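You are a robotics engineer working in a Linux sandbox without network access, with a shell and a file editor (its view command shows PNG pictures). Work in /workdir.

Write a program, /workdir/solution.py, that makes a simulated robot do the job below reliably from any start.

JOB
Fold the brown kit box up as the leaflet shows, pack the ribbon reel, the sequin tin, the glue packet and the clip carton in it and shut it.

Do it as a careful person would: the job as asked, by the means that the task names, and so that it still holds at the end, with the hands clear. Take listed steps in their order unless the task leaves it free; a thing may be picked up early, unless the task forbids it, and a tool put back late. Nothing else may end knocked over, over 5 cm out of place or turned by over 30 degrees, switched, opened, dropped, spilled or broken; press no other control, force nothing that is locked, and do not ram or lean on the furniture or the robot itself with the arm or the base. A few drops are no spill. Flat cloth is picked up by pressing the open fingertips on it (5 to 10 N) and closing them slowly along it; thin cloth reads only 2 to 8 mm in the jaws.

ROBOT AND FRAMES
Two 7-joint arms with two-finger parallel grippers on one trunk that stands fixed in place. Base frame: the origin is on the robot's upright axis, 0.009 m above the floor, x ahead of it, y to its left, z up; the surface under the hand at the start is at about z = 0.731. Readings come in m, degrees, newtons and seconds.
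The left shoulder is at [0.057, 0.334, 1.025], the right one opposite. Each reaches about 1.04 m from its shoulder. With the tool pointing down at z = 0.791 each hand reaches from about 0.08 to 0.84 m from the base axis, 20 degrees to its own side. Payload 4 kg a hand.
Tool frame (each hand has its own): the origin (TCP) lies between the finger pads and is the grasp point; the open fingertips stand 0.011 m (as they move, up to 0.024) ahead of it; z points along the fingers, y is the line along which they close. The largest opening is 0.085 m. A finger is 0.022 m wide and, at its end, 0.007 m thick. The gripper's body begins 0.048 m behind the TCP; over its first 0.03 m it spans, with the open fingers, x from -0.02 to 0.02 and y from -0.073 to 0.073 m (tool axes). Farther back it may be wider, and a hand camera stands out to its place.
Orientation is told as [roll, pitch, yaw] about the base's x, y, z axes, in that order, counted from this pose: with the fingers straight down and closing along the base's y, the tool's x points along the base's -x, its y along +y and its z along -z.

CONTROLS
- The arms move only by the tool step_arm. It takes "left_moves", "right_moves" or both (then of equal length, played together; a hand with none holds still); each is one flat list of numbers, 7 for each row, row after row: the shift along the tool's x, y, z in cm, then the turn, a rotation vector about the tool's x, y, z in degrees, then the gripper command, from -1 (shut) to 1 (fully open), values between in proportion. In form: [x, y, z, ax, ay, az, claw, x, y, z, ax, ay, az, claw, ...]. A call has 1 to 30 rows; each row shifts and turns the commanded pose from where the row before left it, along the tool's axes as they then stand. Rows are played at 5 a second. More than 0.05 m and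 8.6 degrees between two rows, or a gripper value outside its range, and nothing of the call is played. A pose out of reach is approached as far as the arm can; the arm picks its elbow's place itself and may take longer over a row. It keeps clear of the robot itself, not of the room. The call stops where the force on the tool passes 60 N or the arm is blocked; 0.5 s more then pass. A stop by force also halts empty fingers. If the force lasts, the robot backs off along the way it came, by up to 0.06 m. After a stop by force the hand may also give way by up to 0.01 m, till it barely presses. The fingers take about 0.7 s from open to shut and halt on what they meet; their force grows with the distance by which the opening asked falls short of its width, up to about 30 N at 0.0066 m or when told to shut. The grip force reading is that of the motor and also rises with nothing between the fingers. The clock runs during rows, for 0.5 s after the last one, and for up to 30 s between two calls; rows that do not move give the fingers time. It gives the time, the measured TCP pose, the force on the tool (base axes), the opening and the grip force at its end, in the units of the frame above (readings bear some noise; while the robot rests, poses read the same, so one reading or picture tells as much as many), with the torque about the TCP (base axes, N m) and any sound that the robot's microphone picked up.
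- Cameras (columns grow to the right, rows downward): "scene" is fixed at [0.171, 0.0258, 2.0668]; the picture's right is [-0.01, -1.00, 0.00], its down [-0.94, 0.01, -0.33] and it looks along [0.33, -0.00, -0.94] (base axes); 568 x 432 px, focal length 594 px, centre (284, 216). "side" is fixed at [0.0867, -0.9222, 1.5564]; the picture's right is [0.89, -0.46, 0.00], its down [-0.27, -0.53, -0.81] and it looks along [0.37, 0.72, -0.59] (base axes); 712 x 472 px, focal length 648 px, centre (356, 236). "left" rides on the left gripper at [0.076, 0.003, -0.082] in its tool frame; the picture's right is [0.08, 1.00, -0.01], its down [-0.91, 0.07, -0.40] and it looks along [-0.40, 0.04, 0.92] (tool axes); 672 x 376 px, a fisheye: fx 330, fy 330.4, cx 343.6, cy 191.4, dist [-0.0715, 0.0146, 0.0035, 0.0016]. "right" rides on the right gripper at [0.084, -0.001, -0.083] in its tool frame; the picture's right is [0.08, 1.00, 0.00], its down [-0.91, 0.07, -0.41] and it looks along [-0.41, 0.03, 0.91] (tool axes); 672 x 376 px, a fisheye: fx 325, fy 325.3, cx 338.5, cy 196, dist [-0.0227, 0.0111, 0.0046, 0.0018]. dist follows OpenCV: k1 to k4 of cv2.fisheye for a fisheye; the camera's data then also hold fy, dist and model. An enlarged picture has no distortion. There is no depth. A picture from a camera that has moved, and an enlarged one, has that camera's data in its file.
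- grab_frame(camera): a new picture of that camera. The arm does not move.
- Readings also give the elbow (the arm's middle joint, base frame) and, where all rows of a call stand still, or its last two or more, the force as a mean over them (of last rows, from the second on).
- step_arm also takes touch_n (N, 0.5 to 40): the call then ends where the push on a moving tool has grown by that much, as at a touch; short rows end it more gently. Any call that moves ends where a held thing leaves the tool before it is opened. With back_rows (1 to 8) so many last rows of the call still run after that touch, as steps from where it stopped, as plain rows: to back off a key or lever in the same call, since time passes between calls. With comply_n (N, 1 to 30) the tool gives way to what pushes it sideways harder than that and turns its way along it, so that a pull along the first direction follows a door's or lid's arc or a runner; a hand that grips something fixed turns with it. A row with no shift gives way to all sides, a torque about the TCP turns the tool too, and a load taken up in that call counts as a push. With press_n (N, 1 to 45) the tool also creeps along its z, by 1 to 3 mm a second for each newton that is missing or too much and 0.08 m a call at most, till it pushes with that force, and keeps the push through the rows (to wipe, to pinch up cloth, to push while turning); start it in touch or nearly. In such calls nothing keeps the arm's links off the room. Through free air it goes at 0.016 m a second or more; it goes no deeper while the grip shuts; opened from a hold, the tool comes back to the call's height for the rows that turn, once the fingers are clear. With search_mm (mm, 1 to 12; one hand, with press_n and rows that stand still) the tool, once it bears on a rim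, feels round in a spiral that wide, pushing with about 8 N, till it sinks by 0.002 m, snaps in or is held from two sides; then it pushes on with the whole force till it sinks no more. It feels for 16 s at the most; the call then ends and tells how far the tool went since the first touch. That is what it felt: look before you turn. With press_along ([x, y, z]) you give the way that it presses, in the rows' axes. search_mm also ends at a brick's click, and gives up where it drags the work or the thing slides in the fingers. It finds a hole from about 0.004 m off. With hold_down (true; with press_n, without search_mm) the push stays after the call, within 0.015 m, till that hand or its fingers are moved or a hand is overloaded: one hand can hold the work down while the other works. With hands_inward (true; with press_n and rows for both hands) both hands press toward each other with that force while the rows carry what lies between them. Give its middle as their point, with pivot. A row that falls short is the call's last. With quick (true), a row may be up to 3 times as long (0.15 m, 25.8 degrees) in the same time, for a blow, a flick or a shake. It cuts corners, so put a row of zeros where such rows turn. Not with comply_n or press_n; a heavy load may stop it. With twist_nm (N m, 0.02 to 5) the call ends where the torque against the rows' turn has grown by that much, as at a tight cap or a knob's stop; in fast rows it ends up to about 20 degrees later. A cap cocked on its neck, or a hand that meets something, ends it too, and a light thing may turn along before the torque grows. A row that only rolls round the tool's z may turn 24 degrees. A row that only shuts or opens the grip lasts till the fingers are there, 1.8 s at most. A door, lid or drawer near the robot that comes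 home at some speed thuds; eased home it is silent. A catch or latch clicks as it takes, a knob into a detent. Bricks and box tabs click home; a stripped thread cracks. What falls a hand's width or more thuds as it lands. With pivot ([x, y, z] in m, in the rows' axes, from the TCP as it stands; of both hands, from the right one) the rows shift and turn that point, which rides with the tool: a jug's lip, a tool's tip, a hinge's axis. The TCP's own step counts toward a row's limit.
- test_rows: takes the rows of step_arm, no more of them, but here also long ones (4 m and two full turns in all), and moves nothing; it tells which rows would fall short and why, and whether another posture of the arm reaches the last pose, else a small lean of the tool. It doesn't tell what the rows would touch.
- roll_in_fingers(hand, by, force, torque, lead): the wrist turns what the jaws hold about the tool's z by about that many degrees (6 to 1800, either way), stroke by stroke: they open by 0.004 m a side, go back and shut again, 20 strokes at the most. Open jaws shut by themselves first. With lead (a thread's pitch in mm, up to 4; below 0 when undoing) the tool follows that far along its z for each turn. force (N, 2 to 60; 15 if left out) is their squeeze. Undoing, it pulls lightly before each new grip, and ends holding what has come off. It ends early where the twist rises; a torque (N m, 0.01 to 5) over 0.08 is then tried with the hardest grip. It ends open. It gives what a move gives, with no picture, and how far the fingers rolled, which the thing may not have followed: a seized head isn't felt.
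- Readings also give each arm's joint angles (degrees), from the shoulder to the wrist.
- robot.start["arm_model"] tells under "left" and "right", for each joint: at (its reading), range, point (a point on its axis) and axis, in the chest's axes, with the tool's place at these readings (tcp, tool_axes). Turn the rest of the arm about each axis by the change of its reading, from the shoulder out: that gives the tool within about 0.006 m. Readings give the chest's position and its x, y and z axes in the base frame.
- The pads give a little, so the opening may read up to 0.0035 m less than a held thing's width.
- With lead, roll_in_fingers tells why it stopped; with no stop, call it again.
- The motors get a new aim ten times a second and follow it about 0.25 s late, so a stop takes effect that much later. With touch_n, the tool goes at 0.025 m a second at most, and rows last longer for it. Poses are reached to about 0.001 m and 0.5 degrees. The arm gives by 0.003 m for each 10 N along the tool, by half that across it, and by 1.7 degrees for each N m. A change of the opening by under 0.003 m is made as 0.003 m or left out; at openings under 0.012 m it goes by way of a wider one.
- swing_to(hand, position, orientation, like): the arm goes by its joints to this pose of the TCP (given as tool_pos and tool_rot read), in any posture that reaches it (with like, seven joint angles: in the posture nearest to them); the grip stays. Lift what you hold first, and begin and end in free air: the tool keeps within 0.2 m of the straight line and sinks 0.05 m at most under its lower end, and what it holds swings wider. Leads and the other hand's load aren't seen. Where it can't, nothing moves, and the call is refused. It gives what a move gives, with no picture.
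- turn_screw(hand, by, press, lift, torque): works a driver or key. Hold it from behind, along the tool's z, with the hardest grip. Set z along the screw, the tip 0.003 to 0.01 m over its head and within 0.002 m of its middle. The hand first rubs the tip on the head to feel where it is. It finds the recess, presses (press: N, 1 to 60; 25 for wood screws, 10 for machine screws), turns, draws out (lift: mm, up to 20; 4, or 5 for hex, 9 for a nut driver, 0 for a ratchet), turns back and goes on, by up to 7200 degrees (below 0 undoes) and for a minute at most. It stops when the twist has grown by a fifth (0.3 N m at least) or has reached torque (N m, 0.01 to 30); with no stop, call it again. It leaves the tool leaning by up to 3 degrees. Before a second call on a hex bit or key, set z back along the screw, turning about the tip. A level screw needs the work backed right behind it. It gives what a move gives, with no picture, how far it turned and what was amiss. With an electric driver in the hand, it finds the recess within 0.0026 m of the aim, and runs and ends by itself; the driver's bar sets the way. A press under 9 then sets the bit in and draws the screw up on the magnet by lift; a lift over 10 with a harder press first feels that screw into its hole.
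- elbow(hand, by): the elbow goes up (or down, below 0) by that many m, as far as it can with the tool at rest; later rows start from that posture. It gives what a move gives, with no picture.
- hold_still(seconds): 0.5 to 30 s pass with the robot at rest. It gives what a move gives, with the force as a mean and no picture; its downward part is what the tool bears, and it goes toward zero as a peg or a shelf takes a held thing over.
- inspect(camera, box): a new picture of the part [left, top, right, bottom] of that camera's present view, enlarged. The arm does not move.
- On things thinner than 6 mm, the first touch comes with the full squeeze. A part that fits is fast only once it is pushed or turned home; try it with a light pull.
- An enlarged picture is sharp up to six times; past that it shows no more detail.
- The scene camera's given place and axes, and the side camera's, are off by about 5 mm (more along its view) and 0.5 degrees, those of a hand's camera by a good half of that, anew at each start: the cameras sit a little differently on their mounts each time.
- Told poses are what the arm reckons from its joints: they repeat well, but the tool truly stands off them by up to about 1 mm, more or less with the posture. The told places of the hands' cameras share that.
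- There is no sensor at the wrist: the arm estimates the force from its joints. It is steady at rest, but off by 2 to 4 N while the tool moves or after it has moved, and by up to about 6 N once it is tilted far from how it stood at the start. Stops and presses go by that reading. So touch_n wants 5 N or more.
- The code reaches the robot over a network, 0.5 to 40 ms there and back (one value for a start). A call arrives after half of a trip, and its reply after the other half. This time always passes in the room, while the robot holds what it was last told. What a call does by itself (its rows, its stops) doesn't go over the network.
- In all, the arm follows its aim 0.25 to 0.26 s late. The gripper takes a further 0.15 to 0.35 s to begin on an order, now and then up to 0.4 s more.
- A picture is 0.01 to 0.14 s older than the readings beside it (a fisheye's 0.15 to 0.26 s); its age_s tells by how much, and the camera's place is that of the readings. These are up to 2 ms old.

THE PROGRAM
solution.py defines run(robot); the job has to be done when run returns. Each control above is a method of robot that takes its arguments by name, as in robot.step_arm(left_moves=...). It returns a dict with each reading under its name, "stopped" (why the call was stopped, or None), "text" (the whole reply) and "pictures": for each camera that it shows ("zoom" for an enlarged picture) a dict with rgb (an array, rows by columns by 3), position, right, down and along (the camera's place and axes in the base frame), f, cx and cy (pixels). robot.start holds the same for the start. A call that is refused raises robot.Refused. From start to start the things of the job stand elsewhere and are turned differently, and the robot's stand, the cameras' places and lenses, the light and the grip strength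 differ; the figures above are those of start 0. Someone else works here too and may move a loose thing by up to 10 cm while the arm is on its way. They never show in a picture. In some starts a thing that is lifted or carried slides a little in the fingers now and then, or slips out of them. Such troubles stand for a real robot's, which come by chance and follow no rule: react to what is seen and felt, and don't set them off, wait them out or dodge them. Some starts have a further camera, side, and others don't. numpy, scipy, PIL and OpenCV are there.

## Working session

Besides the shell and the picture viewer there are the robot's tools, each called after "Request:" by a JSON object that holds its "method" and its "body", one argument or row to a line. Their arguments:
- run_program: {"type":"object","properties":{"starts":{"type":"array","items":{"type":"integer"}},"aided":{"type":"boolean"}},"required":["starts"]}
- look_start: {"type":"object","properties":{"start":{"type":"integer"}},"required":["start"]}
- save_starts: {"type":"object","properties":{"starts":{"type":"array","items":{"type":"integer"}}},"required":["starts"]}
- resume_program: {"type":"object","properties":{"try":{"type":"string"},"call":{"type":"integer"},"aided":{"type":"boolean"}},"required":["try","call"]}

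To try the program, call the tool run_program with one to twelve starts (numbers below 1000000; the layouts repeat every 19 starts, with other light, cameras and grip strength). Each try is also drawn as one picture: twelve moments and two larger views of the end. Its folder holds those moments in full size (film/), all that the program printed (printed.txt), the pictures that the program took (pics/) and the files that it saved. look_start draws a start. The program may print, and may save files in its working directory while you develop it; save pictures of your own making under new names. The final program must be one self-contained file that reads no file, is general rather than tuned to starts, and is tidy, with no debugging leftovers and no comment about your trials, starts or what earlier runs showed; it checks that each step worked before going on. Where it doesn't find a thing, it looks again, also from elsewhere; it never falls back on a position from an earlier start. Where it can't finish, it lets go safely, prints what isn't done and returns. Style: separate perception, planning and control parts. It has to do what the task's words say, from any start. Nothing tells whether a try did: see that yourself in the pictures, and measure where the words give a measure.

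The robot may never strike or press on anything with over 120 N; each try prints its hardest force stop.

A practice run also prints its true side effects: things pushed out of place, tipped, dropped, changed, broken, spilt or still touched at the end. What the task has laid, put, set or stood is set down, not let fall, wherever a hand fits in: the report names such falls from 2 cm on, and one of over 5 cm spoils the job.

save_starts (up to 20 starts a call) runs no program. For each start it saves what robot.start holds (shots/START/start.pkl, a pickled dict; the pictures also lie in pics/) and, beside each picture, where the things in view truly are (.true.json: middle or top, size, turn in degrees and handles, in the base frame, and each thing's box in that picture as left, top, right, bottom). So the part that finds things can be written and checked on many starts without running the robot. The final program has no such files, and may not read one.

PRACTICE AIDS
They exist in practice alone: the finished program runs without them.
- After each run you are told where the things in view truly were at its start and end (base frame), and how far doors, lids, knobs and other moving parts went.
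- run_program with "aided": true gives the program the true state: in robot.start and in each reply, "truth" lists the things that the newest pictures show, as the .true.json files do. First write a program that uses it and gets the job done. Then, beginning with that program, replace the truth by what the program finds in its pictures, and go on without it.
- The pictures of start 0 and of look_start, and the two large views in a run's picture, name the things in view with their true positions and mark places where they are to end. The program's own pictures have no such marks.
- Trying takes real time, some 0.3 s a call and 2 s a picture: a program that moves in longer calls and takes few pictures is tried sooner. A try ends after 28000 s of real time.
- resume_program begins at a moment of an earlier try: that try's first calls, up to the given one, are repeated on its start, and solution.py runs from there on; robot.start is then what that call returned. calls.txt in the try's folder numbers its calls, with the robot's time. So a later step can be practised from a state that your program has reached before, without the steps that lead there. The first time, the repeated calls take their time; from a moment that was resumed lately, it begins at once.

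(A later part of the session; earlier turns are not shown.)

```bash
cd /workdir && cat src/c_sight.py
```

```text
# ======================================================================== perception

TABLE_GUESS = 738.0
BOX_REACH = 400
CELL = 4.0

# The colour of a thing, as weights on the logarithms of red, green and blue, and how much it outdoes its ground in that.
Kind = namedtuple('Kind', 'colour contrast round')
KINDS = {
    'ribbon reel': Kind((1, -0.5, -0.5), 0.18, True),
    'sequin tin': Kind((-0.7, 1, -0.3), 0.18, True),
    'glue packet': Kind((0.2, 0.3, 0.5), 0.15, False),
    'clip carton': Kind((-0.2, -0.8, 1), 0.18, False),
}
# A thing as seen from above; yaw is the direction of its length.
Thing = namedtuple('Thing', 'middle yaw length width')
# A straight border on the table: the points p with (p - point) @ inward > 0 are on its free side.
Border = namedtuple('Border', 'point inward half_length')


def sample(image, pixels):
    """An image's values at these (column, row) places; NaN outside it."""
    places = pixels.astype(np.float32)
    return cv2.remap(image, places[..., 0], places[..., 1], cv2.INTER_LINEAR, borderValue=(np.nan,) * 4)


def hue(rgb):
    """Two numbers for a colour that don't change with its brightness."""
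    logs = np.log(rgb + 6)
    return np.stack([logs[..., 0] - logs[..., 2], logs[..., 1] - (logs[..., 0] + logs[..., 2]) / 2], axis=-1)


def level_grid(middle, reach, z, cell):
    """A square of level points, x along its rows and y along its columns."""
    steps = np.arange(-round(reach / cell), round(reach / cell) + 1) * cell
    return np.stack(np.broadcast_arrays(middle[0] + steps[:, None], middle[1] + steps, float(z)), axis=-1)


class View:
    """One picture, with its camera and with the hands that may hide part of it."""

    def __init__(self, camera, lens, mount, hands):
        self.camera, self.lens, self.mount, self.hands = camera, lens, mount, hands
        self.rgb = np.asarray(lens['rgb'], np.float32)

    def placement(self):
        """The camera's place and axes, set right by the shift and turn of its mount."""
        axes = np.column_stack([self.lens[key] for key in ('right', 'down', 'along')])
        place = 1000 * np.asarray(self.lens['position']) + axes @ self.mount[:3]
        return place, axes @ Rotation.from_rotvec(self.mount[3:], degrees=True).as_matrix()

    def project(self, points):
        place, axes = self.placement()
        rays = (points - place) @ axes
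        if self.lens.get('model') == 'fisheye':
            off_axis = np.hypot(rays[..., 0], rays[..., 1]) + 1e-9
            angle = np.arctan2(off_axis, rays[..., 2])
            scale = angle * np.polyval([*self.lens['dist'][::-1], 1], angle ** 2) / off_axis
        else:
            scale = 1 / np.maximum(rays[..., 2], 1)
        focal = [self.lens['f'], self.lens.get('fy', self.lens['f'])]
        return rays[..., :2] * scale[..., None] * focal + [self.lens['cx'] - 0.5, self.lens['cy'] - 0.5]

    def colours(self, points):
        return sample(self.rgb, self.project(points))

    def hidden(self, points):
        place = self.placement()[0]
        lines = place + np.linspace(0.12, 1, 70)[:, None, None] * (points - place)
        away = np.linalg.norm(lines - place, axis=-1) > 45
        return np.any([(clearance(hand, lines) < 4) & away for hand in self.hands], axis=(0, 1))

    def silhouette(self, frame, angles):
        """The points of the box that lie on its outline in this picture: panel, flat place and outward direction."""
        cover, found = np.zeros(self.rgb.shape[:2], np.float32), []
        for name, (points, outward) in RIMS.items():
            under, over, beyond, along = self.project(frame.world(folded(
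                name, [points, points + CARD * UP, points + outward, points + np.cross(UP, outward)], angles)))
            normal = (along - under) @ [[0, 1], [-1, 0]]
            normal *= (np.sign(np.sum(normal * (beyond - under), axis=1)) / np.linalg.norm(normal, axis=1))[:, None]
            upper = np.sum(normal * (over - under), axis=1, keepdims=True) > 0
            outline = np.where(upper, over, under)
            cv2.fillPoly(cover, [np.round(np.clip(outline, -5000, 5000) * 16).astype(np.int32)], 1, shift=4)
            found.append((np.full(len(points), name), points + CARD * UP * upper, normal, outline))
        names, points, normals, pixels = map(np.concatenate, zip(*found))
        free = sample(cover, pixels + np.array([2.0, 4.0, 6.0])[:, None, None] * normals).max(axis=0) < 0.3
        for name in set(names[free]):
            mine = free & (names == name)
            free[mine] = ~self.hidden(frame.world(folded(name, points[mine], angles)))
        return names[free], points[free], normals[free], pixels[free]

    def card_edges(self, frame, angles, card, reach):
        """Where card meets its ground within reach of the box's outline; NaN where it doesn't."""
        names, points, normals, pixels = self.silhouette(frame, angles)
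        if not len(names):
            return names, points, normals, np.zeros(0)
        span = int(reach * self.lens['f'] / (self.placement()[0][2] - frame.origin[2])) + 6
        offsets = np.arange(-span, span + 0.1, 0.5)
        profiles = sample(self.rgb, pixels[:, None] + offsets[:, None] * normals[:, None])
        like = ndimage.uniform_filter1d(np.nan_to_num(likeness(profiles, card)), 5, axis=1)
        fall = -ndimage.gaussian_filter1d(profiles[..., 0] - profiles[..., 2], 2, axis=1, order=1)
        rank = np.where((like[:, :-12] > 0) & (like[:, 12:] < 0), np.nan_to_num(fall[:, 6:-6]), 0)
        best = rank.argmax(axis=1) + 6
        near = best[:, None] + np.arange(-3, 4)
        weights = np.maximum(np.take_along_axis(fall, near, axis=1), 1e-3) ** 2
        offset = np.where(rank.max(axis=1) > 0.5, np.sum(weights * offsets[near], axis=1) / weights.sum(axis=1), np.nan)
        return names, points, normals, np.sum(pixels * normals, axis=1) + offset


def likeness(rgb, card):
    """From 1 for the card's hue down to -1 for quite another."""
    return np.clip(2 - np.linalg.norm(hue(rgb) - card, axis=-1) / 0.17, -1, 1)


def softened(errors, scale):
    """Errors that count for ever less as they grow past a scale; missing ones count for nothing."""
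    errors = np.nan_to_num(errors)
    return scale * np.sign(errors) * np.sqrt(np.log1p((errors / scale) ** 2))


class Sight:
    """Keeps track of where the box is and how its creases stand, and finds the other things."""

    def __init__(self):
        self.frame = Frame(480, 60, TABLE_GUESS, 0)
        self.angles = dict.fromkeys(PANELS, 0.0)
        self.mounts = {camera: np.zeros(6) for camera in ('scene', *HANDS)}
        self.card = {}

    def view(self, camera, reply, reading):
        return View(camera, reply['pictures'][camera], self.mounts[camera], [hand_state(reading, hand) for hand in HANDS])

    def learn_card(self, view):
        """Take the card's hue in this camera from the flat blank."""
        colours = view.colours(self.frame.world(level_grid((0, -20), 65, CARD, 3) * [1, 3, 1]))
        self.card[view.camera] = np.median(hue(colours[colours[..., 0] > 0.6 * np.nanmedian(colours[..., 0])]), axis=0)

    def find_blank(self, view):
        """Search a view of the whole table for the flat blank."""
        hues = hue(view.colours(level_grid((480, 0), 300, TABLE_GUESS, 4))).reshape(-1, 2)
        low, high = np.nanpercentile(hues[:, 0], [80, 96])
        self.card[view.camera] = np.median(hues[(hues[:, 0] >= low) & (hues[:, 0] <= high)], axis=0)
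        self.search(view, 320, 180)
        self.learn_card(view)
        return self.fit([view], reaches=(14, 7, 4)) > 0.5

    def shadow(self, view, yaw):
        """What the box, so turned, covers of the table around its middle in this view."""
        eye, origin = view.placement()[0], self.frame.origin
        cover = np.zeros((2 * round(BOX_REACH / CELL) + 1,) * 2, np.float32)
        for name, panel in PANELS.items():
            corners = Frame(*origin, yaw).world(folded(name, [(*corner, CARD) for corner in panel.outline], self.angles))
            cast = eye + (corners - eye) * (origin[2] + CARD - eye[2]) / np.minimum(corners[:, 2:] - eye[2], -10) - origin
            cv2.fillPoly(cover, [np.round((cast[:, 1::-1] + BOX_REACH) / CELL).astype(np.int32)], 1)
        return cover

    def search(self, view, reach, swing):
        """Move the frame to where, within reach and swing, the box covers card best."""
        points = level_grid(self.frame.origin, BOX_REACH + reach, self.frame.origin[2] + CARD, CELL)
        like = np.nan_to_num(likeness(view.colours(points), self.card[view.camera])).astype(np.float32)
        best = -np.inf, None
        for yaw in self.frame.yaw + sweep(-swing, swing, 3):
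            cover = self.shadow(view, yaw)
            template = 2 * cover - cv2.dilate(cover, np.ones((9, 9))) - 0.7 * cv2.erode(cover, np.ones((9, 9)))
            _, score, _, (column, row) = cv2.minMaxLoc(cv2.matchTemplate(like, template, cv2.TM_CCORR))
            if score > best[0]:
                best = score, Frame(*(self.frame.origin + [row * CELL - reach, column * CELL - reach, 0]), wrap(yaw))
        self.frame = best[1]

    def choose(self, views, creases, guesses):
        """Fit the box from each guess at its creases and keep the best fit, if it is good enough."""
        frame, angles = self.frame, dict(self.angles)
        fits = [(0.55, frame, angles)]
        for guess in guesses:
            self.frame = frame
            self.angles.update({**angles, **guess})
            share = self.fit(views, creases)
            if all(abs(self.angles[name] - {**angles, **guess}[name]) < 25 for name in creases):
                fits.append((share, self.frame, dict(self.angles)))
        _, self.frame, best = max(fits, key=lambda fit: fit[0])
        self.angles.update(best)
        return best is not angles

    def fit(self, views, creases=(), mounts=False, reaches=(14, 7, 3, 2)):
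        """Fit the frame, the angles of these creases and, if asked, the cameras' mounts to the box's outline.

        Gives the share of the outline that is then seen where it should be.
        """
        cameras = sorted({view.camera for view in views}) if mounts else []
        z = self.frame.origin[2]
        first = np.concatenate([[*self.frame.origin[:2], self.frame.yaw], [self.angles[name] for name in creases],
                                *(self.mounts[camera] for camera in cameras)])
        leeway = np.array([10, 10, 4] + [20] * len(creases) + [2, 2, 5, 0.3, 0.3, 0.3] * len(cameras))

        def misfit(values, edges):
            self.frame = Frame(*values[:2], z, values[2])
            self.angles.update(zip(creases, values[3:]))
            for camera, mount in zip(cameras, values[3 + len(creases):].reshape(-1, 6)):
                self.mounts[camera][:] = mount
            errors = []
            for view, (names, points, normals, seen) in zip(views, edges):
                points = points.copy()
                for name in set(names):
                    points[names == name] = folded(name, points[names == name], self.angles)
                errors.append(np.sum(view.project(self.frame.world(points)) * normals, axis=1) - seen)
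            return np.concatenate(errors)

        values = first
        for reach in reaches:
            edges = [view.card_edges(self.frame, self.angles, self.card[view.camera], reach) for view in views]
            values = optimize.least_squares(
                lambda trial: np.append(softened(misfit(trial, edges), reach / 3), (trial - first) / leeway),
                values, x_scale=leeway, ftol=1e-4).x
        errors = misfit(values, edges)
        return np.sum(np.abs(errors) < 2) / max(len(errors), 30)

    def borders(self, view):
        """The table's near edge and the leaflet's foot."""
        around = np.concatenate([points + 14 * outward for points, outward in RIMS.values()])
        colours = view.colours(self.frame.world(around)[None])
        table = np.median(colours[likeness(colours, self.card[view.camera]) < -0.5], axis=0)
        steps, best = np.arange(-420, 421, 3.0), {-1: (0.1, None), 1: (0.1, None)}
        for yaw in sweep(-36, 36, 1):
            line = Frame(*self.frame.world([0, -70, 0]), yaw)
            points = line.world(np.stack(np.broadcast_arrays(steps[:, None], np.arange(-520, 521, 10), 0), axis=-1))
            colours = view.colours(points)
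            lighter = np.log((colours[..., 2] + 6) / (table[2] + 6))
            foreign = np.minimum(np.hypot(np.linalg.norm(hue(colours) - hue(table), axis=-1), 0.4 * lighter) / 0.3, 1)
            foreign[np.all(np.abs(self.frame.local(points)[..., :2] + [0, 72]) < [135, 270], axis=-1)] = 0.5
            for side, feature, length in ((-1, foreign, 1000), (1, np.clip(lighter / 0.7, 0, 1), 420)):
                strips = ndimage.uniform_filter1d(np.nan_to_num(feature), length // 10, axis=1, mode='constant')
                rise = ndimage.correlate1d(strips, side * np.repeat([-1, 1], 5) / 5, axis=0) * (side * steps > 20)[:, None]
                if rise.max() > best[side][0]:
                    point = points[np.unravel_index(rise.argmax(), rise.shape)]
                    best[side] = rise.max(), Border(point, -side * line.axes[:, 0], length / 2)
        return best[-1][1], best[1][1]

    def find_thing(self, view, name, near, reach, cell):
        """The best match for a thing within reach of a place, or None."""
        kind, z = KINDS[name], near[2]
        points = level_grid(near, reach, z, cell)
        shade = np.log(view.colours(points) + 6) @ kind.colour
        seen = np.isfinite(shade)
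        if not seen.any():
            return None
        shade = ndimage.gaussian_filter(np.where(seen, shade, np.nanmax(shade)), 0.6)
        best = kind.contrast, None
        for level in np.arange(np.percentile(shade, 20), shade.max(), 0.04):
            for contour in cv2.findContours((shade > level).astype(np.uint8), cv2.RETR_LIST, cv2.CHAIN_APPROX_SIMPLE)[0]:
                hull = cv2.convexHull(contour)[:, 0, ::-1].astype(np.float32)
                middle, sides, yaw = cv2.minAreaRect(hull)
                width, length = (np.sort(sides) + 0.7) * cell
                fill = cv2.contourArea(hull) / max(np.prod(sides), 1)
                if not (36 < width and length < min(70, 1.35 * width) and 0.7 < fill < 0.88 if kind.round else
                        15 < width < 58 and 38 < length < 76 and fill > 0.84):
                    continue
                border, outward = rim(hull, 1)
                inner, outer = (ndimage.map_coordinates(shade, (border + step * outward)[:, :2].T, order=1, mode='nearest')
                                for step in np.array([-1, 1]) * (1 + 1.2 / cell) + 0.4)
                score = np.percentile(inner - outer, 25)
                if score > best[0]:
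                    best = score, Thing(points[0, 0] + [*np.multiply(middle, cell), 0],
                                        wrap(yaw + 90 * (sides[1] > sides[0]), 180), length, width)
        return best[1]
```

```bash
cd /workdir && cat src/e_arms.py
```

```text
# ======================================================================== control

# ------------------------------------------------------------------------ the arms

JOINT_STIFFNESS = np.array([860, 680, 1820, 3760, 410, 450, 450])


def jacobian(model, joint_angles):
    """How the TCP shifts (m) and the tool turns for a radian of each joint."""
    points, axes = np.array([*model['point'], model['tcp']]), np.array(model['axis'])
    for joint, change in enumerate(np.subtract(joint_angles, model['at'])):
        swing = turn(axes[joint], change).T
        points[joint + 1:] = points[joint] + (points[joint + 1:] - points[joint]) @ swing
        axes[joint + 1:] = axes[joint + 1:] @ swing
    return np.hstack([np.cross(axes, points[-1] - points[:-1]), axes]).T


def compliance(model, joint_angles):
    """How far the tool of an arm in this posture gives way to a force, in mm/N."""
    levers = jacobian(model, joint_angles)[:3]
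    return 1000 * (levers / JOINT_STIFFNESS) @ levers.T + 0.17 * np.eye(3)


def encode(hand, way):
    """A waypoint as numbers that can be blended: TCP, lean, turn within the wrist's range, and opening."""
    lean = Rotation.align_vectors([way.axes[:, 2]], [-UP])[0]
    x, y, _ = lean.inv().apply(-way.axes[:, 0])
    middle = 155 * SIDE[hand]
    yaw = middle + wrap(np.degrees(np.arctan2(y, x)) - middle)
    return np.array([*(way.tip - way.axes[:, 2] * tip_length(way.width)), *lean.as_rotvec(degrees=True)[:2], yaw, way.width])


def attitude(pose):
    return Rotation.from_rotvec([*pose[3:5], 0], degrees=True) * Rotation.from_matrix(tool(pose[5]))


class Arms:
    """Moves both hands through absolute waypoints."""

    def __init__(self, robot):
        self.robot = robot
        self.reading = robot.start
        self.model = robot.start['arm_model']
        self.aim = {hand: encode(hand, self.now(hand)) for hand in HANDS}
        self.sag = {hand: np.zeros(3) for hand in HANDS}
        self.heard = ''

    def now(self, hand):
        return hand_state(self.reading, hand)

    def aimed_width(self, hand):
        return self.aim[hand][6]

    def grip_force(self, hand):
        return self.reading[hand + '_grip_force']

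    def wait(self, seconds):
        self.reading = self.robot.hold_still(seconds=seconds)
        self.heard += str(self.reading.get('heard', ''))

    def trim(self, hand):
        """Make up for how far a hand that hangs free stands off its aim."""
        self.sag[hand] = np.clip(0.75 * (encode(hand, self.now(hand)) - self.aim[hand])[:3], -3, 3)

    def unwind(self):
        """Roll both hands by half a turn toward the middle of their last joint's range."""
        self.reading = self.robot.step_arm(**{
            hand + '_moves': [0, 0, 0, 0, 0, -12.0 * SIDE[hand] * float(np.sign(self.reading[hand + '_joint angles'][6])), 1] * 15
            for hand in HANDS})
        self.aim = {hand: encode(hand, self.now(hand)) for hand in HANDS}

    def spread(self, hand):
        """Swing an elbow that has drifted inward out to its own side, by the third joint, if there is room."""
        joints = np.array(self.reading[hand + '_joint angles'])
        if joints[2] < -15:
            return
        for third in sweep(joints[2], -45, 2):
            idle = np.linalg.svd(jacobian(self.model[hand], joints))[2][-1]
            joints += idle * (third - joints[2]) / idle[2]
        with suppress(self.robot.Refused):
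            self.reading = self.robot.swing_to(hand=hand, position=self.reading[hand + '_tool_pos'],
                                               orientation=self.reading[hand + '_tool_rot'], like=joints.tolist())
            self.aim[hand][:6] = encode(hand, self.now(hand))[:6]

    def move(self, paths, step=45, carrier=None, **options):
        """Play a path for one hand or both; tell whether a touch that was asked for ended it."""
        poses = {}
        for hand, ways in paths.items():
            give = compliance(self.model[hand], self.reading[hand + '_joint angles'])
            poses[hand] = [encode(hand, way._replace(tip=way.tip + give @ way.push - self.sag[hand])) for way in ways]
        for _ in range(12):
            poses = {hand: self._in_rows(hand, goals, step) for hand, goals in poses.items() if goals}
            if not poses:
                return False
            count = min(30, max(map(len, poses.values())))
            played = self._play({hand: (rows + rows[-1:] * count)[:count] for hand, rows in poses.items()}, options)
            stopped = self.reading['stopped'] or ''
            lost = 'left the tool' in stopped
            if carrier and (lost or self.grip_force(carrier) < 2):
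                raise Slip
            if stopped and not lost:
                if 'touch_n' in options:
                    return True
                raise Trouble(stopped)
            poses = {hand: rows[played:] for hand, rows in poses.items()}
        raise Trouble('a path could not be followed')

    def _in_rows(self, hand, goals, step):
        poses = [self.aim[hand]]
        for goal in goals:
            change = goal - poses[-1]
            count = int(max(np.linalg.norm(change[:3]) / step, (np.hypot(*change[3:5]) + abs(change[5])) / 8.5)) + 1
            poses += [np.append(pose[:6], goal[6]) for pose in np.linspace(poses[-1], goal, count + 1)[1:]]
        return poses[1:]

    def _play(self, poses, options):
        """One call of the robot; keeps the aims in step with its commanded poses and gives the count of rows played."""
        moves = {}
        for hand, rows in poses.items():
            moves[hand + '_moves'] = np.concatenate([
                [*attitude(last).inv().apply(pose[:3] - last[:3]) / 10,
                 *(attitude(last).inv() * attitude(pose)).as_rotvec(degrees=True), 2 * pose[6] / OPEN - 1]
                for last, pose in zip([self.aim[hand]] + rows, rows)]).tolist()
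        self.reading = self.robot.step_arm(**moves, **options)
        self.heard += str(self.reading.get('heard', ''))
        short = dict(re.findall(r'(left|right) hand out of reach[^\n]*?row (\d+)', self.reading['text']))
        ends = [*short.values(), *re.findall(r'in row (\d+)', self.reading['stopped'] or ''), *map(len, poses.values())]
        played = max(min(map(int, ends)), 1)
        self.aim.update({hand: rows[played - 1].copy() for hand, rows in poses.items()})
        shortfall = 0
        for hand in HANDS if self.reading['stopped'] else short:
            reached = encode(hand, self.now(hand))
            shortfall = max(shortfall, np.linalg.norm((reached - self.aim[hand])[:6]))
            self.aim[hand][:6] = reached[:6]
        if short and shortfall > 25:
            raise Trouble('a pose was out of reach')
        return played
```

```bash
cd /workdir && sed -n 1,260p src/f_job.py
```

```text
# ------------------------------------------------------------------------ the job

class Job:
    """The steps of the job; each checks its result and raises Trouble where it can't get there."""

    def __init__(self, robot):
        self.robot, self.arms, self.sight = robot, Arms(robot), Sight()
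        self.borders = (None, None)
        self.things = {}
        self.packed = set()
        self.carrier = None
        self.holds = {}
        self.springy = set()
        self.guesses = []
        self.set_share = 0.63

    # .................................................................... moving

    def here(self, hand):
        return self.sight.frame.local_way(self.arms.now(hand)._replace(width=self.arms.aimed_width(hand)))

    def go(self, paths, **options):
        """Play paths that are given in the box's frame; a hand that holds the box braces against the other's push."""
        paths = {hand: [self.sight.frame.world_way(way) for way in ways] for hand, ways in paths.items()}
        for hand, hold in self.holds.items():
            paths[hand] = [hold._replace(push=hold.push - way.push * [0.85, 0.85, 0]) for way in paths[other(hand)]]
        return self.arms.move(paths, **options)

    def travel(self, goals, z=ABOVE):
        """Bring hands over their goals, at this height or more."""
        paths = {}
        for hand, goal in goals.items():
            here = self.here(hand)
            paths[hand] = [level(here, z)] * int(here.tip[2] < z - 5) + [level(goal, max(z, goal.tip[2]))]
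        self.go(paths)

    def hold(self, holds):
        self.go({hand: landing(hold)[:1] for hand, hold in holds.items()}, step=18)
        self.go({hand: landing(hold)[1:] for hand, hold in holds.items()})
        self.holds = {hand: self.sight.frame.world_way(hold) for hand, hold in holds.items()}

    def let_go(self):
        holds, self.holds = self.holds, {}
        self.arms.move({hand: landing(hold)[-2::-1] + [level(hold, self.sight.frame.origin[2] + ABOVE)]
                        for hand, hold in holds.items()})

    def take(self, stance):
        """Look at the box from a stance, then hold it down."""
        self.let_go()
        for _ in range(3):
            self.travel({other(stance.holder): stance.lookout})
            self.travel({stance.holder: stance.hold}, 110)
            self.arms.spread('left')
            if self.look([other(stance.holder)]) < 8:
                return self.hold({stance.holder: stance.hold})
        raise Trouble('the box keeps moving')

    # .................................................................... looking

    def picture(self, camera):
        return self.sight.view(camera, self.robot.grab_frame(camera=camera), self.arms.reading)

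    def overview(self, x=400):
        """A picture of the whole table, with the arms out of the way."""
        self.let_go()
        z = self.sight.frame.origin[2] + 270
        self.travel({hand: self.sight.frame.local_way(at((x, 520 * SIDE[hand], z), tool(180))) for hand in HANDS}, RAISED)
        return self.picture('scene')

    def expect(self, name, *angles):
        """Note how a crease that is about to be worked may stand at the next look, if not as before."""
        self.springy.add(name)
        self.guesses = [{name: angle} for angle in angles]

    def look(self, hands):
        self.arms.wait(0.5)
        return self.measure([self.picture(hand) for hand in hands])

    def measure(self, views):
        """Measure the box's place and its springy creases anew; tell how far it has moved."""
        before, creases, guesses = self.sight.frame, sorted(self.springy), self.guesses + [{}]
        if not self.sight.choose(views, creases, guesses):
            self.sight.search(views[0], 120, 24)
            if not self.sight.choose(views, creases, guesses):
                self.sight.frame = before
                raise Trouble('the box is not seen as it should be')
        self.guesses, corners = [], [(0, 150, 0), (0, -250, 0)]
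        return np.linalg.norm(self.sight.frame.world(corners) - before.world(corners), axis=1).max()

    def find_things(self, view):
        """Note where the things that are still to be packed lie in a picture of the whole table."""
        near = np.array([500, 0, self.sight.frame.origin[2] + THING_HEIGHT])
        found = {name: self.sight.find_thing(view, name, near, 600, 2.0) for name in KINDS if name not in self.packed}
        self.things.update({name: thing for name, thing in found.items() if thing})

    def take_stock(self):
        """See from above whether the box and the things still are where they were."""
        scene, before = self.overview(), (self.sight.frame, dict(self.sight.angles))
        if self.measure([scene]) < 8:
            self.sight.frame, self.sight.angles = before
        self.find_things(scene)

    def survey(self):
        """Find the blank and the things, feel the table's height and set the cameras right by the blank's outline."""
        self.arms.unwind()
        for x in (400, 300, 500):
            scene = self.overview(x)
            if not self.sight.find_blank(scene):
                continue
            views = []
            for goals in surveying(self.sight.frame):
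                self.arms.move({hand: [goal] for hand, goal in goals.items()})
                self.arms.wait(0.5)
                views += [self.picture(hand) for hand in HANDS]
            for view in views[:2]:
                self.sight.learn_card(view)
            self.feel_table()
            if self.sight.fit([scene] + views, mounts=True, reaches=(25, 12, 5, 2)) > 0.7:
                self.borders = self.sight.borders(scene)
                return self.find_things(scene)
        raise Trouble('the blank was not found')

    def feel_table(self):
        probe = at((0, 30, 26), tool(270))
        self.travel({'left': probe})
        self.go({'left': [probe]}, step=25)
        if not self.go({'left': [level(probe, -25)]}, step=4, touch_n=7):
            raise Trouble('the table was not felt')
        self.go({'left': [self.here('left')._replace(push=np.array([0, 0, -8]))]})
        frame = self.sight.frame
        self.sight.frame = Frame(*frame.origin[:2], self.arms.now('left').tip[2] - CARD, frame.yaw)
        self.travel({'left': probe})

    # .................................................................... folding

    def slide_box(self, room):
        """Slide the box to where it has this room."""
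        self.let_go()
        goal = work_place(room, self.sight.frame, self.borders, self.things.values())
        for slides in range(7):
            self.travel(dragging(self.sight.frame, goal, self.borders[0]), 120)
            self.look(HANDS)
            frame = self.sight.frame
            if slides > 2:
                goal = work_place(room, frame, self.borders, self.things.values())
            if max(np.linalg.norm(goal.origin - frame.origin), 3 * abs(goal.yaw - frame.yaw)) < 5 + 2 * slides:
                return
            holds = dragging(frame, goal, self.borders[0])
            self.travel(holds, 120)
            self.hold(holds)
            self.arms.move({hand: drag_path(hold, frame, goal) for hand, hold in holds.items()})
            self.sight.frame, self.holds = goal, {hand: goal.world_way(hold) for hand, hold in holds.items()}
            self.let_go()
        raise Trouble('the box would not slide into reach')

    def lift(self, hand, flap, **how):
        self.travel({hand: flap.approach()[0]})
        self.go({hand: flap.approach()[1:]}, step=25)
        self.arms.trim(hand)
        for path in flap.lift(**how):
            self.go({hand: path})

    def check(self, stance, name):
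        """Look how a crease stands."""
        self.travel({other(stance.holder): stance.lookout})
        self.look([other(stance.holder)])
        return self.sight.angles[name]

    def fold(self, stance, flap, wanted, least, limit, dwell):
        """Fold a panel over, a little farther each time, until it springs back to no less than the wanted angle."""
        hand, rest, top = other(stance.holder), self.sight.angles[flap.name], limit
        for _ in range(3):
            if rest > (least if top == limit else wanted - 3):
                return
            top = min(wanted / self.set_share, limit)
            there, back = flap.overfold(top)
            self.expect(flap.name, top * self.set_share, top * self.set_share / 2)
            if rest < 25:
                self.lift(hand, flap)
            else:
                self.travel({hand: there[0]})
            self.go({hand: there})
            self.arms.wait(dwell)
            self.go({hand: back})
            rest = self.check(stance, flap.name)
            if rest > top / 2:
                self.set_share = rest / top
        if rest < least - 5:
            raise Trouble(f'the {flap.name} would not stay up')

    def fold_ear(self, stance, name):
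        hand, (there, back) = other(stance.holder), ear_paths(name)
        if self.sight.angles[name] < 60:
            self.travel({hand: there[0]})
            self.go({hand: there[:1]}, step=25)
            self.arms.trim(hand)
            self.guesses = [{name: 85}]
            self.go({hand: there[1:]})
            self.arms.wait(2)
            self.go({hand: back})
            if self.check(stance, name) < 60:
                raise Trouble(f'the {name} would not fold in')

    def fold_sides(self):
        self.slide_box(TRAY_ROOM)
        self.take(SIDE_STANCE)
        for side in SIDES:
            self.fold(SIDE_STANCE, side, 98, 80, 147, 10)

    def fold_ears(self):
        for stance, ear in ((SIDE_STANCE, 'front ear'), (EAR_STANCE, 'back ear')):
            if stance.holder not in self.holds:
                self.take(stance)
            for end in ('far', 'near'):
                self.fold_ear(stance, f'{end} {ear}')

    def raise_front(self):
        """Stand the front wall up; the left fingers end on top of the inner wall."""
        if self.sight.angles['inner wall'] < 12:
            self.expect('inner wall', 22)
            self.lift('left', INNER_WALL, top=58, first=8, force=15)
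            if self.check(FRONT_STANCE, 'inner wall') < 12:
                raise Trouble('the inner wall would not lift')
        wall, slope = self.sight.angles['front wall'], sum(self.sight.angles[name] for name in FRONT) - 180
        approach, rise = front_wall_paths() if slope < -50 else sprung_wall_paths(wall, slope)
        self.travel({'left': approach[0]})
        self.go({'left': approach})
        self.arms.trim('left')
        self.springy.add('front wall')
        self.guesses = [LOCKED_FRONT] + SPRUNG_FRONTS
        self.go({'left': rise})

    def press_past_ears(self):
        """Bear on the inner wall until the ears under it have sunk and drawn the sides upright."""
        self.go({'left': [on_inner_wall('left', slope) for slope in (*sweep(-15, -5, 1), *sweep(0, 33, 2))]})
        for force in sweep(8, 22, 1):
            self.arms.wait(2)
            if self.here('left').tip[2] < on_inner_wall('left', 22).tip[2]:
                return self.go({'left': [on_inner_wall('left', 31)]})
            self.go({'left': [on_inner_wall('left', 33, force)]})
        raise Trouble('the ears would not give way to the inner wall')

    def roll_home(self):
        """The right fingers take the inner wall over and roll it down while the left ones bear on its top."""
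        self.let_go()
        self.go({'right': [on_inner_wall('right', 30, 0, 30)]})
        self.go({'right': [on_inner_wall('right', 30, 0, 6), on_inner_wall('right', 33)]}, step=6)
        self.go({'left': [on_inner_wall('left', 30, 0, 6)]}, step=4)
        self.go({'left': [at((40, 100, ABOVE), on_wall(0).axes)]})
        self.hold({'left': on_wall(26)})
        self.go({'right': [on_inner_wall('right', slope, slope / 5) for slope in sweep(36, 90, 2)]})
        self.holds = {'left': self.sight.frame.world_way(on_wall(42, 84))}
        self.go({'right': [on_inner_wall('right', 90, force) for force in (18, 18, 18, 21, 24, 24, 24, 24, 12, 0)]})
        self.go({'right': [on_inner_wall('right', 50, 0, 40), EAR_STANCE.lookout]})
        self.holds = {}

    def fold_front(self):
        """Raise the front wall, roll the inner wall over the ears and press its tabs into their slots."""
        self.take(FRONT_STANCE)
        presses = [on_wall(force, 80.7, -4) for force in (44, 50, 56)]
```

```bash
cd /workdir && sed -n 261,500p src/f_job.py; cat dev/x_fault.py; cat dev/s.sh
```

```text
        if self.sight.angles['front wall'] < 80:
            self.raise_front()
            self.press_past_ears()
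            self.roll_home()
        else:
            self.let_go()
            self.travel({'right': EAR_STANCE.lookout, 'left': presses[0]})
        for press in presses:
            self.go({'left': [press]}, step=6)
            self.arms.wait(6)
            if self.arms.heard.count('click') > 1:
                break
        home = 'click' in self.arms.heard or self.here('left').tip[2] < 51.5
        self.go({'left': landing(press)[::-1] + [at((0, 40, 130), tool(270))]})
        self.look(HANDS)
        if not home or self.sight.angles['front wall'] < 80:
            raise Trouble('the tabs did not click home')
        self.springy.clear()
        self.sight.angles.update(LOCKED_FRONT)

    def fold_wings(self):
        self.take_stock()
        self.slide_box(LID_ROOM)
        self.take(WING_STANCE)
        self.set_share = 0.59
        for wing in WINGS:
            self.fold(WING_STANCE, wing, 98, 93, 175, 7)
        self.fold(WING_STANCE, LID_FLAP, 65, 55, 160, 7)
        self.springy.clear()

    def lift_lid(self):
        """Lift the lid by its flap, so that it stays high enough for the fingers to get behind it."""
        flap = self.sight.angles['flap']
        self.go({'right': [holding_flap(0, flap, 30, 70), holding_flap(0, flap, 30, 55)]})
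        self.arms.trim('right')
        self.expect('back wall', 20, 28)
        self.go({'right': [holding_flap(0, flap, 30)] + [holding_flap(0, flap)] * 2}, step=20)
        self.go({'right': [holding_flap(wall, flap) for wall in sweep(0, 55, 5)]})
        self.arms.wait(3)
        self.go({'right': [holding_flap(wall, flap) for wall in sweep(55, 15, 6)]
                 + [holding_flap(15, flap, 36)] * 2 + [holding_flap(15, flap, 36, 75)]})
        if self.check(BACK_STANCE, 'back wall') < 14:
            raise Trouble('the lid would not lift')

    def fold_back(self):
        self.take(BACK_STANCE)
        if self.sight.angles['back wall'] < 14:
            self.lift_lid()
        axes = behind_lid(0, 0).axes
        self.go({'right': [at((0, -370, 170), axes), at((0, -350, behind_lid(10, 0).tip[2] + 10), axes)]})
        self.arms.trim('right')
        self.expect('back wall', 40, 32)
        self.go({'right': [behind_lid(wall, max(wall - 45, 0) / 4) for wall in sweep(12, 90, 5)]})
        self.arms.wait(6)
        self.go({'right': [behind_lid(wall, 0) for wall in sweep(90, 25, 7)] + [at((0, -350, z), axes) for z in (90, RAISED)]})
        if self.check(BACK_STANCE, 'back wall') < 27:
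            raise Trouble('the back wall would not stay up')
        self.springy.clear()

    # .................................................................... packing

    def spot(self, hand, name, near, reach=160):
        """Look for a thing with a hand's camera and note where it is."""
        self.arms.wait(0.5)
        thing = self.sight.find_thing(self.picture(hand), name, near, reach, 1.0)
        if thing:
            self.things[name] = thing
        return thing

    def seek(self, name):
        """Look for a lost thing from above, then with the hands' cameras beside the box and in it."""
        self.things.pop(name, None)
        self.take_stock()
        for hand, v in (('left', 260), ('right', -420), ('left', 0)):
            if name not in self.things:
                self.travel({hand: at((-60, v, RAISED), tool(180))}, RAISED)
                self.spot(hand, name, self.sight.frame.world([0, v, THING_HEIGHT]), 260)
        if name not in self.things:
            raise Trouble(f'the {name} was not found')

    def grasp(self, hand, name):
        others = [thing for key, thing in self.things.items() if key != name]
        return grasp(name, self.things[name], hand, self.sight.frame,
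                     obstacles(self.sight.frame, self.sight.angles, others, self.borders[1]))

    def pick(self, hand, name):
        """Take a thing between the fingers; gives the grip, or None."""
        self.travel({other(hand): ASIDE[other(hand)]}, RAISED)
        self.travel({hand: viewing(self.grasp(hand, name))}, RAISED)
        for _ in range(3):
            self.go({hand: [viewing(self.grasp(hand, name))]})
            thing = self.spot(hand, name, self.things[name].middle)
            if not thing:
                return None
            grip = self.grasp(hand, name)
            self.go({hand: [level(grip, 80), level(grip, 40)]})
            self.arms.trim(hand)
            again = self.spot(hand, name, thing.middle)
            if again and np.linalg.norm(again.middle - thing.middle) < 9 and not self.go({hand: [grip]}, step=5, touch_n=7):
                for width in thing.width + 1.5 - 3.2 * np.arange(6):
                    self.go({hand: [grip._replace(width=width)] * 4})
                    if self.arms.grip_force(hand) > 5:
                        return grip._replace(width=width)
            self.go({hand: [level(grip, ABOVE)]}, step=20)
        return None

    def set_down(self, hand, way, floor):
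        """Lower what a hand holds till it stands, let go of it and rise."""
        self.go({hand: [level(way, floor + 3.5)]}, step=4, touch_n=7)
        self.carrier = None
        loose = level(way, self.here(hand).tip[2])._replace(width=min(self.arms.now(hand).width + 8, OPEN))
        self.go({hand: [loose] * 4})
        self.go({hand: [level(loose, max(100, loose.tip[2] + 30))]}, step=20)

    def put(self, hand, name, grip):
        """Carry a thing to its spot in the box; tell whether it is then seen there."""
        path = carry_path(name, grip)
        self.carrier = hand
        try:
            self.go({hand: path}, step=25, carrier=hand)
            self.look(HANDS)
            self.go({hand: [path[-1], level(path[-1], 34)]}, step=20, carrier=hand)
        except Slip:
            print(f'The {name} slipped out of the fingers.')
            self.carrier = None
            return False
        self.arms.trim(hand)
        self.set_down(hand, path[-1], CARD)
        self.go({hand: [viewing(path[-1])]})
        place = self.sight.frame.world([*SPOTS[name], CARD + THING_HEIGHT])
        thing = self.spot(hand, name, place)
        return thing is not None and np.linalg.norm(thing.middle - place) < 13

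    def pack(self):
        self.take_stock()
        for name in KINDS:
            for attempt in range(5):
                if name in self.packed:
                    break
                if attempt or name not in self.things:
                    self.seek(name)
                hand = 'left' if self.sight.frame.local(self.things[name].middle)[1] > -90 else 'right'
                grip = self.pick(hand, name)
                if grip and self.put(hand, name, grip):
                    self.packed.add(name)
        self.check_contents()

    def check_contents(self):
        self.travel({'right': ASIDE['right']}, RAISED)
        self.travel({'left': OVER_BOX})
        self.arms.wait(0.5)
        view, frame = self.picture('left'), self.sight.frame
        found = {name: self.sight.find_thing(view, name, frame.world([0, 0, CARD + THING_HEIGHT]), 160, 1.0) for name in KINDS}
        self.packed = {name for name, thing in found.items() if thing and np.abs(frame.local(thing.middle)).max() < 70}
        if len(self.packed) < len(KINDS):
            raise Trouble(f'not seen in the box: {", ".join(KINDS.keys() - self.packed)}')

    # .................................................................... shutting

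    def swing_lid(self):
        """Push the lid over till its wings are in the box, then take it and the back wall between the open fingers."""
        first, bent = self.sight.angles['back wall'], max(self.sight.angles['lid'], 0)
        start = behind_lid(first - 12, bent)
        self.go({'right': [at((0, -360, RAISED), start.axes), at((0, -350, start.tip[2]), start.axes)]})
        self.arms.trim('right')
        self.springy, self.guesses = {'back wall', 'lid'}, LIDS
        self.go({'right': [start] + [behind_lid(wall, max(bent, (wall - 30) / 6)) for wall in sweep(first, 90, 7)]})
        if self.go({'right': [behind_lid(90, lid) for lid in sweep(np.clip(bent, 16, 58), 64, 6)]}, touch_n=10):
            raise Trouble('a wing caught on a side')
        self.go({'right': [behind_lid(90, 64, nearer, lean) for nearer, lean in ((13, 34), (25, 26), (38, 26))]
                 + [astride_lid(64, width, 4, 0) for width in (0, 15, 30, 45, 60, 70, 78, 78)]
                 + [astride_lid(64, gap=4, tilt=7), astride_lid(64, gap=4), astride_lid(66)]})

    def tuck_flap(self):
        """Bend the flap back with the left fingers and lower it in behind the front wall."""
        hold, flap, self.holds = LID_STANCE.hold, self.sight.angles['flap'], {}
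        self.go({'left': [level(hold, 49), at((0, 94, 56), hold.axes), at((0, 125, 60), hold.axes)]})
        self.go({'right': [astride_lid(AJAR)]})
        self.go({'left': [before_flap(flap, 0, 12), before_flap(flap), before_flap(80, 1), before_flap(90, 2),
                          before_flap(99, 2.7)]}, step=6)
        self.go({'right': [astride_lid(lid, force=4) for lid in np.linspace(AJAR, 83, 7)],
                 'left': [before_flap(99, 2.7, gap, lean) for gap, lean in np.linspace((0, 10), (3, 18), 7)]})
        self.go({'left': [at((0, 115, 62), tool(270, 0, 18)), at((0, 180, 130), tool(270))]})
        if self.go({'right': [astride_lid(88, force=3)]}, step=4, touch_n=14):
            raise Trouble('the flap caught on the front wall')

    def is_shut(self):
        return self.sight.angles['back wall'] + self.sight.angles['lid'] > 174

    def shut(self):
        self.travel(ASIDE, RAISED)
        self.take(LID_STANCE)
        if self.is_shut():
            return self.withdraw()
        self.swing_lid()
        self.tuck_flap()
        self.go({'right': [astride_lid(90, force=3), astride_lid(92, force=10)]}, step=4)
        self.arms.wait(8)
        free = astride_lid(90, OPEN, force=0)
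        self.go({'right': [astride_lid(91, OPEN, force=2)] * 3 + [free, level(free, ABOVE), LID_STANCE.lookout]})
        self.arms.wait(8)
        self.look(HANDS)
        if not self.is_shut():
            raise Trouble('the lid came up again')

    def withdraw(self):
        """Set down what is carried, let go of the box and lift both hands clear."""
        if self.carrier:
            self.set_down(self.carrier, self.here(self.carrier), 0)
        self.holds = {}
        for hand in HANDS:
            here = self.here(hand)
            if self.arms.now(hand).width > here.width + 1.5:
                here = here._replace(width=min(here.width + 30, OPEN))
            self.go({hand: [backed_off(here, 0)] * 4 + [backed_off(here, RAISED)]}, step=20)


STEPS = {'find the blank': Job.survey, 'fold the sides': Job.fold_sides, 'fold the ears': Job.fold_ears,
         'fold the front wall': Job.fold_front, 'fold the wings and the flap': Job.fold_wings,
         'fold the back wall': Job.fold_back, 'pack the things': Job.pack, 'shut the lid': Job.shut}


def attempt(job, action, purpose):
    try:
        action(job)
        return True
    except (Trouble, job.robot.Refused) as trouble:
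        print(f'Could not {purpose}: {trouble}.')
        return False


def run(robot):
    job, undone, setbacks = Job(robot), list(STEPS), 0
    while undone and setbacks < 3:
        if attempt(job, STEPS[undone[0]], undone[0]):
            undone, setbacks = undone[1:], 0
        else:
            setbacks += 1
            attempt(job, Job.withdraw, 'lift the hands clear')
    print(f'Not done: {", ".join(undone)}.' if undone else 'The box is folded, packed and shut.')
# forced faults, chosen by layout
_cp=carry_path; _put=Job.put; _ppe=Job.press_past_ears; _lift=Job.lift; DONE=set()
def variant():
    p=np.array(DEV.job.robot.start['left_tool_pos']); return int(np.argmin([np.linalg.norm(p-q) for q in POS]))
DROPS=[{'ribbon reel':(-20,84),'clip carton':None},{'sequin tin':None,'glue packet':(80,-70)},{'sequin tin':(35,60),'clip carton':(62,-60)},{'ribbon reel':(-25,104),'glue packet':(25,-57)}]
def put(s,hand,name,grip):
    D=DROPS[variant()]
    if name in D and name not in DONE:
        DONE.add(name); path=_cp(name,grip); p=path if D[name] is None else path[:-2]+[path[-2]._replace(tip=np.array([*D[name],68.]))]
        s.go({hand:p},step=25); s.go({hand:[p[-1]._replace(width=grip.width+8)]*4}); log('FORCED DROP',name); return False
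    return _put(s,hand,name,grip)
def ppe(s):
    _ppe(s)
    if variant()==0 and 'ppe' not in DONE: DONE.add('ppe'); raise Trouble('forced')
def lift(s,hand,flap,**k):
    if variant()==1 and flap.name in('near side','far wing') and flap.name not in DONE: DONE.add(flap.name); return s.travel({hand:flap.approach()[0]})
    return _lift(s,hand,flap,**k)
Job.put,Job.press_past_ears,Job.lift=put,ppe,lift
POS=[[0.4941, 0.2255, 1.0183], [0.3745, 0.0365, 1.0321], [0.4926, 0.2299, 1.0047], [0.5107, 0.1854, 0.9688]]
#!/bin/bash
# s.sh RUN [regex] [from-regex]: compact log view
for d in /workdir/runs/$1*; do echo "-- $(basename $d)"; awk "/${3:-.}/{f=1} f" $d/log.txt | grep -E "${2:-==|T:|FAILED|STOP|SOUND|SHORT}" | cut -c1-${W:-150}; done
```

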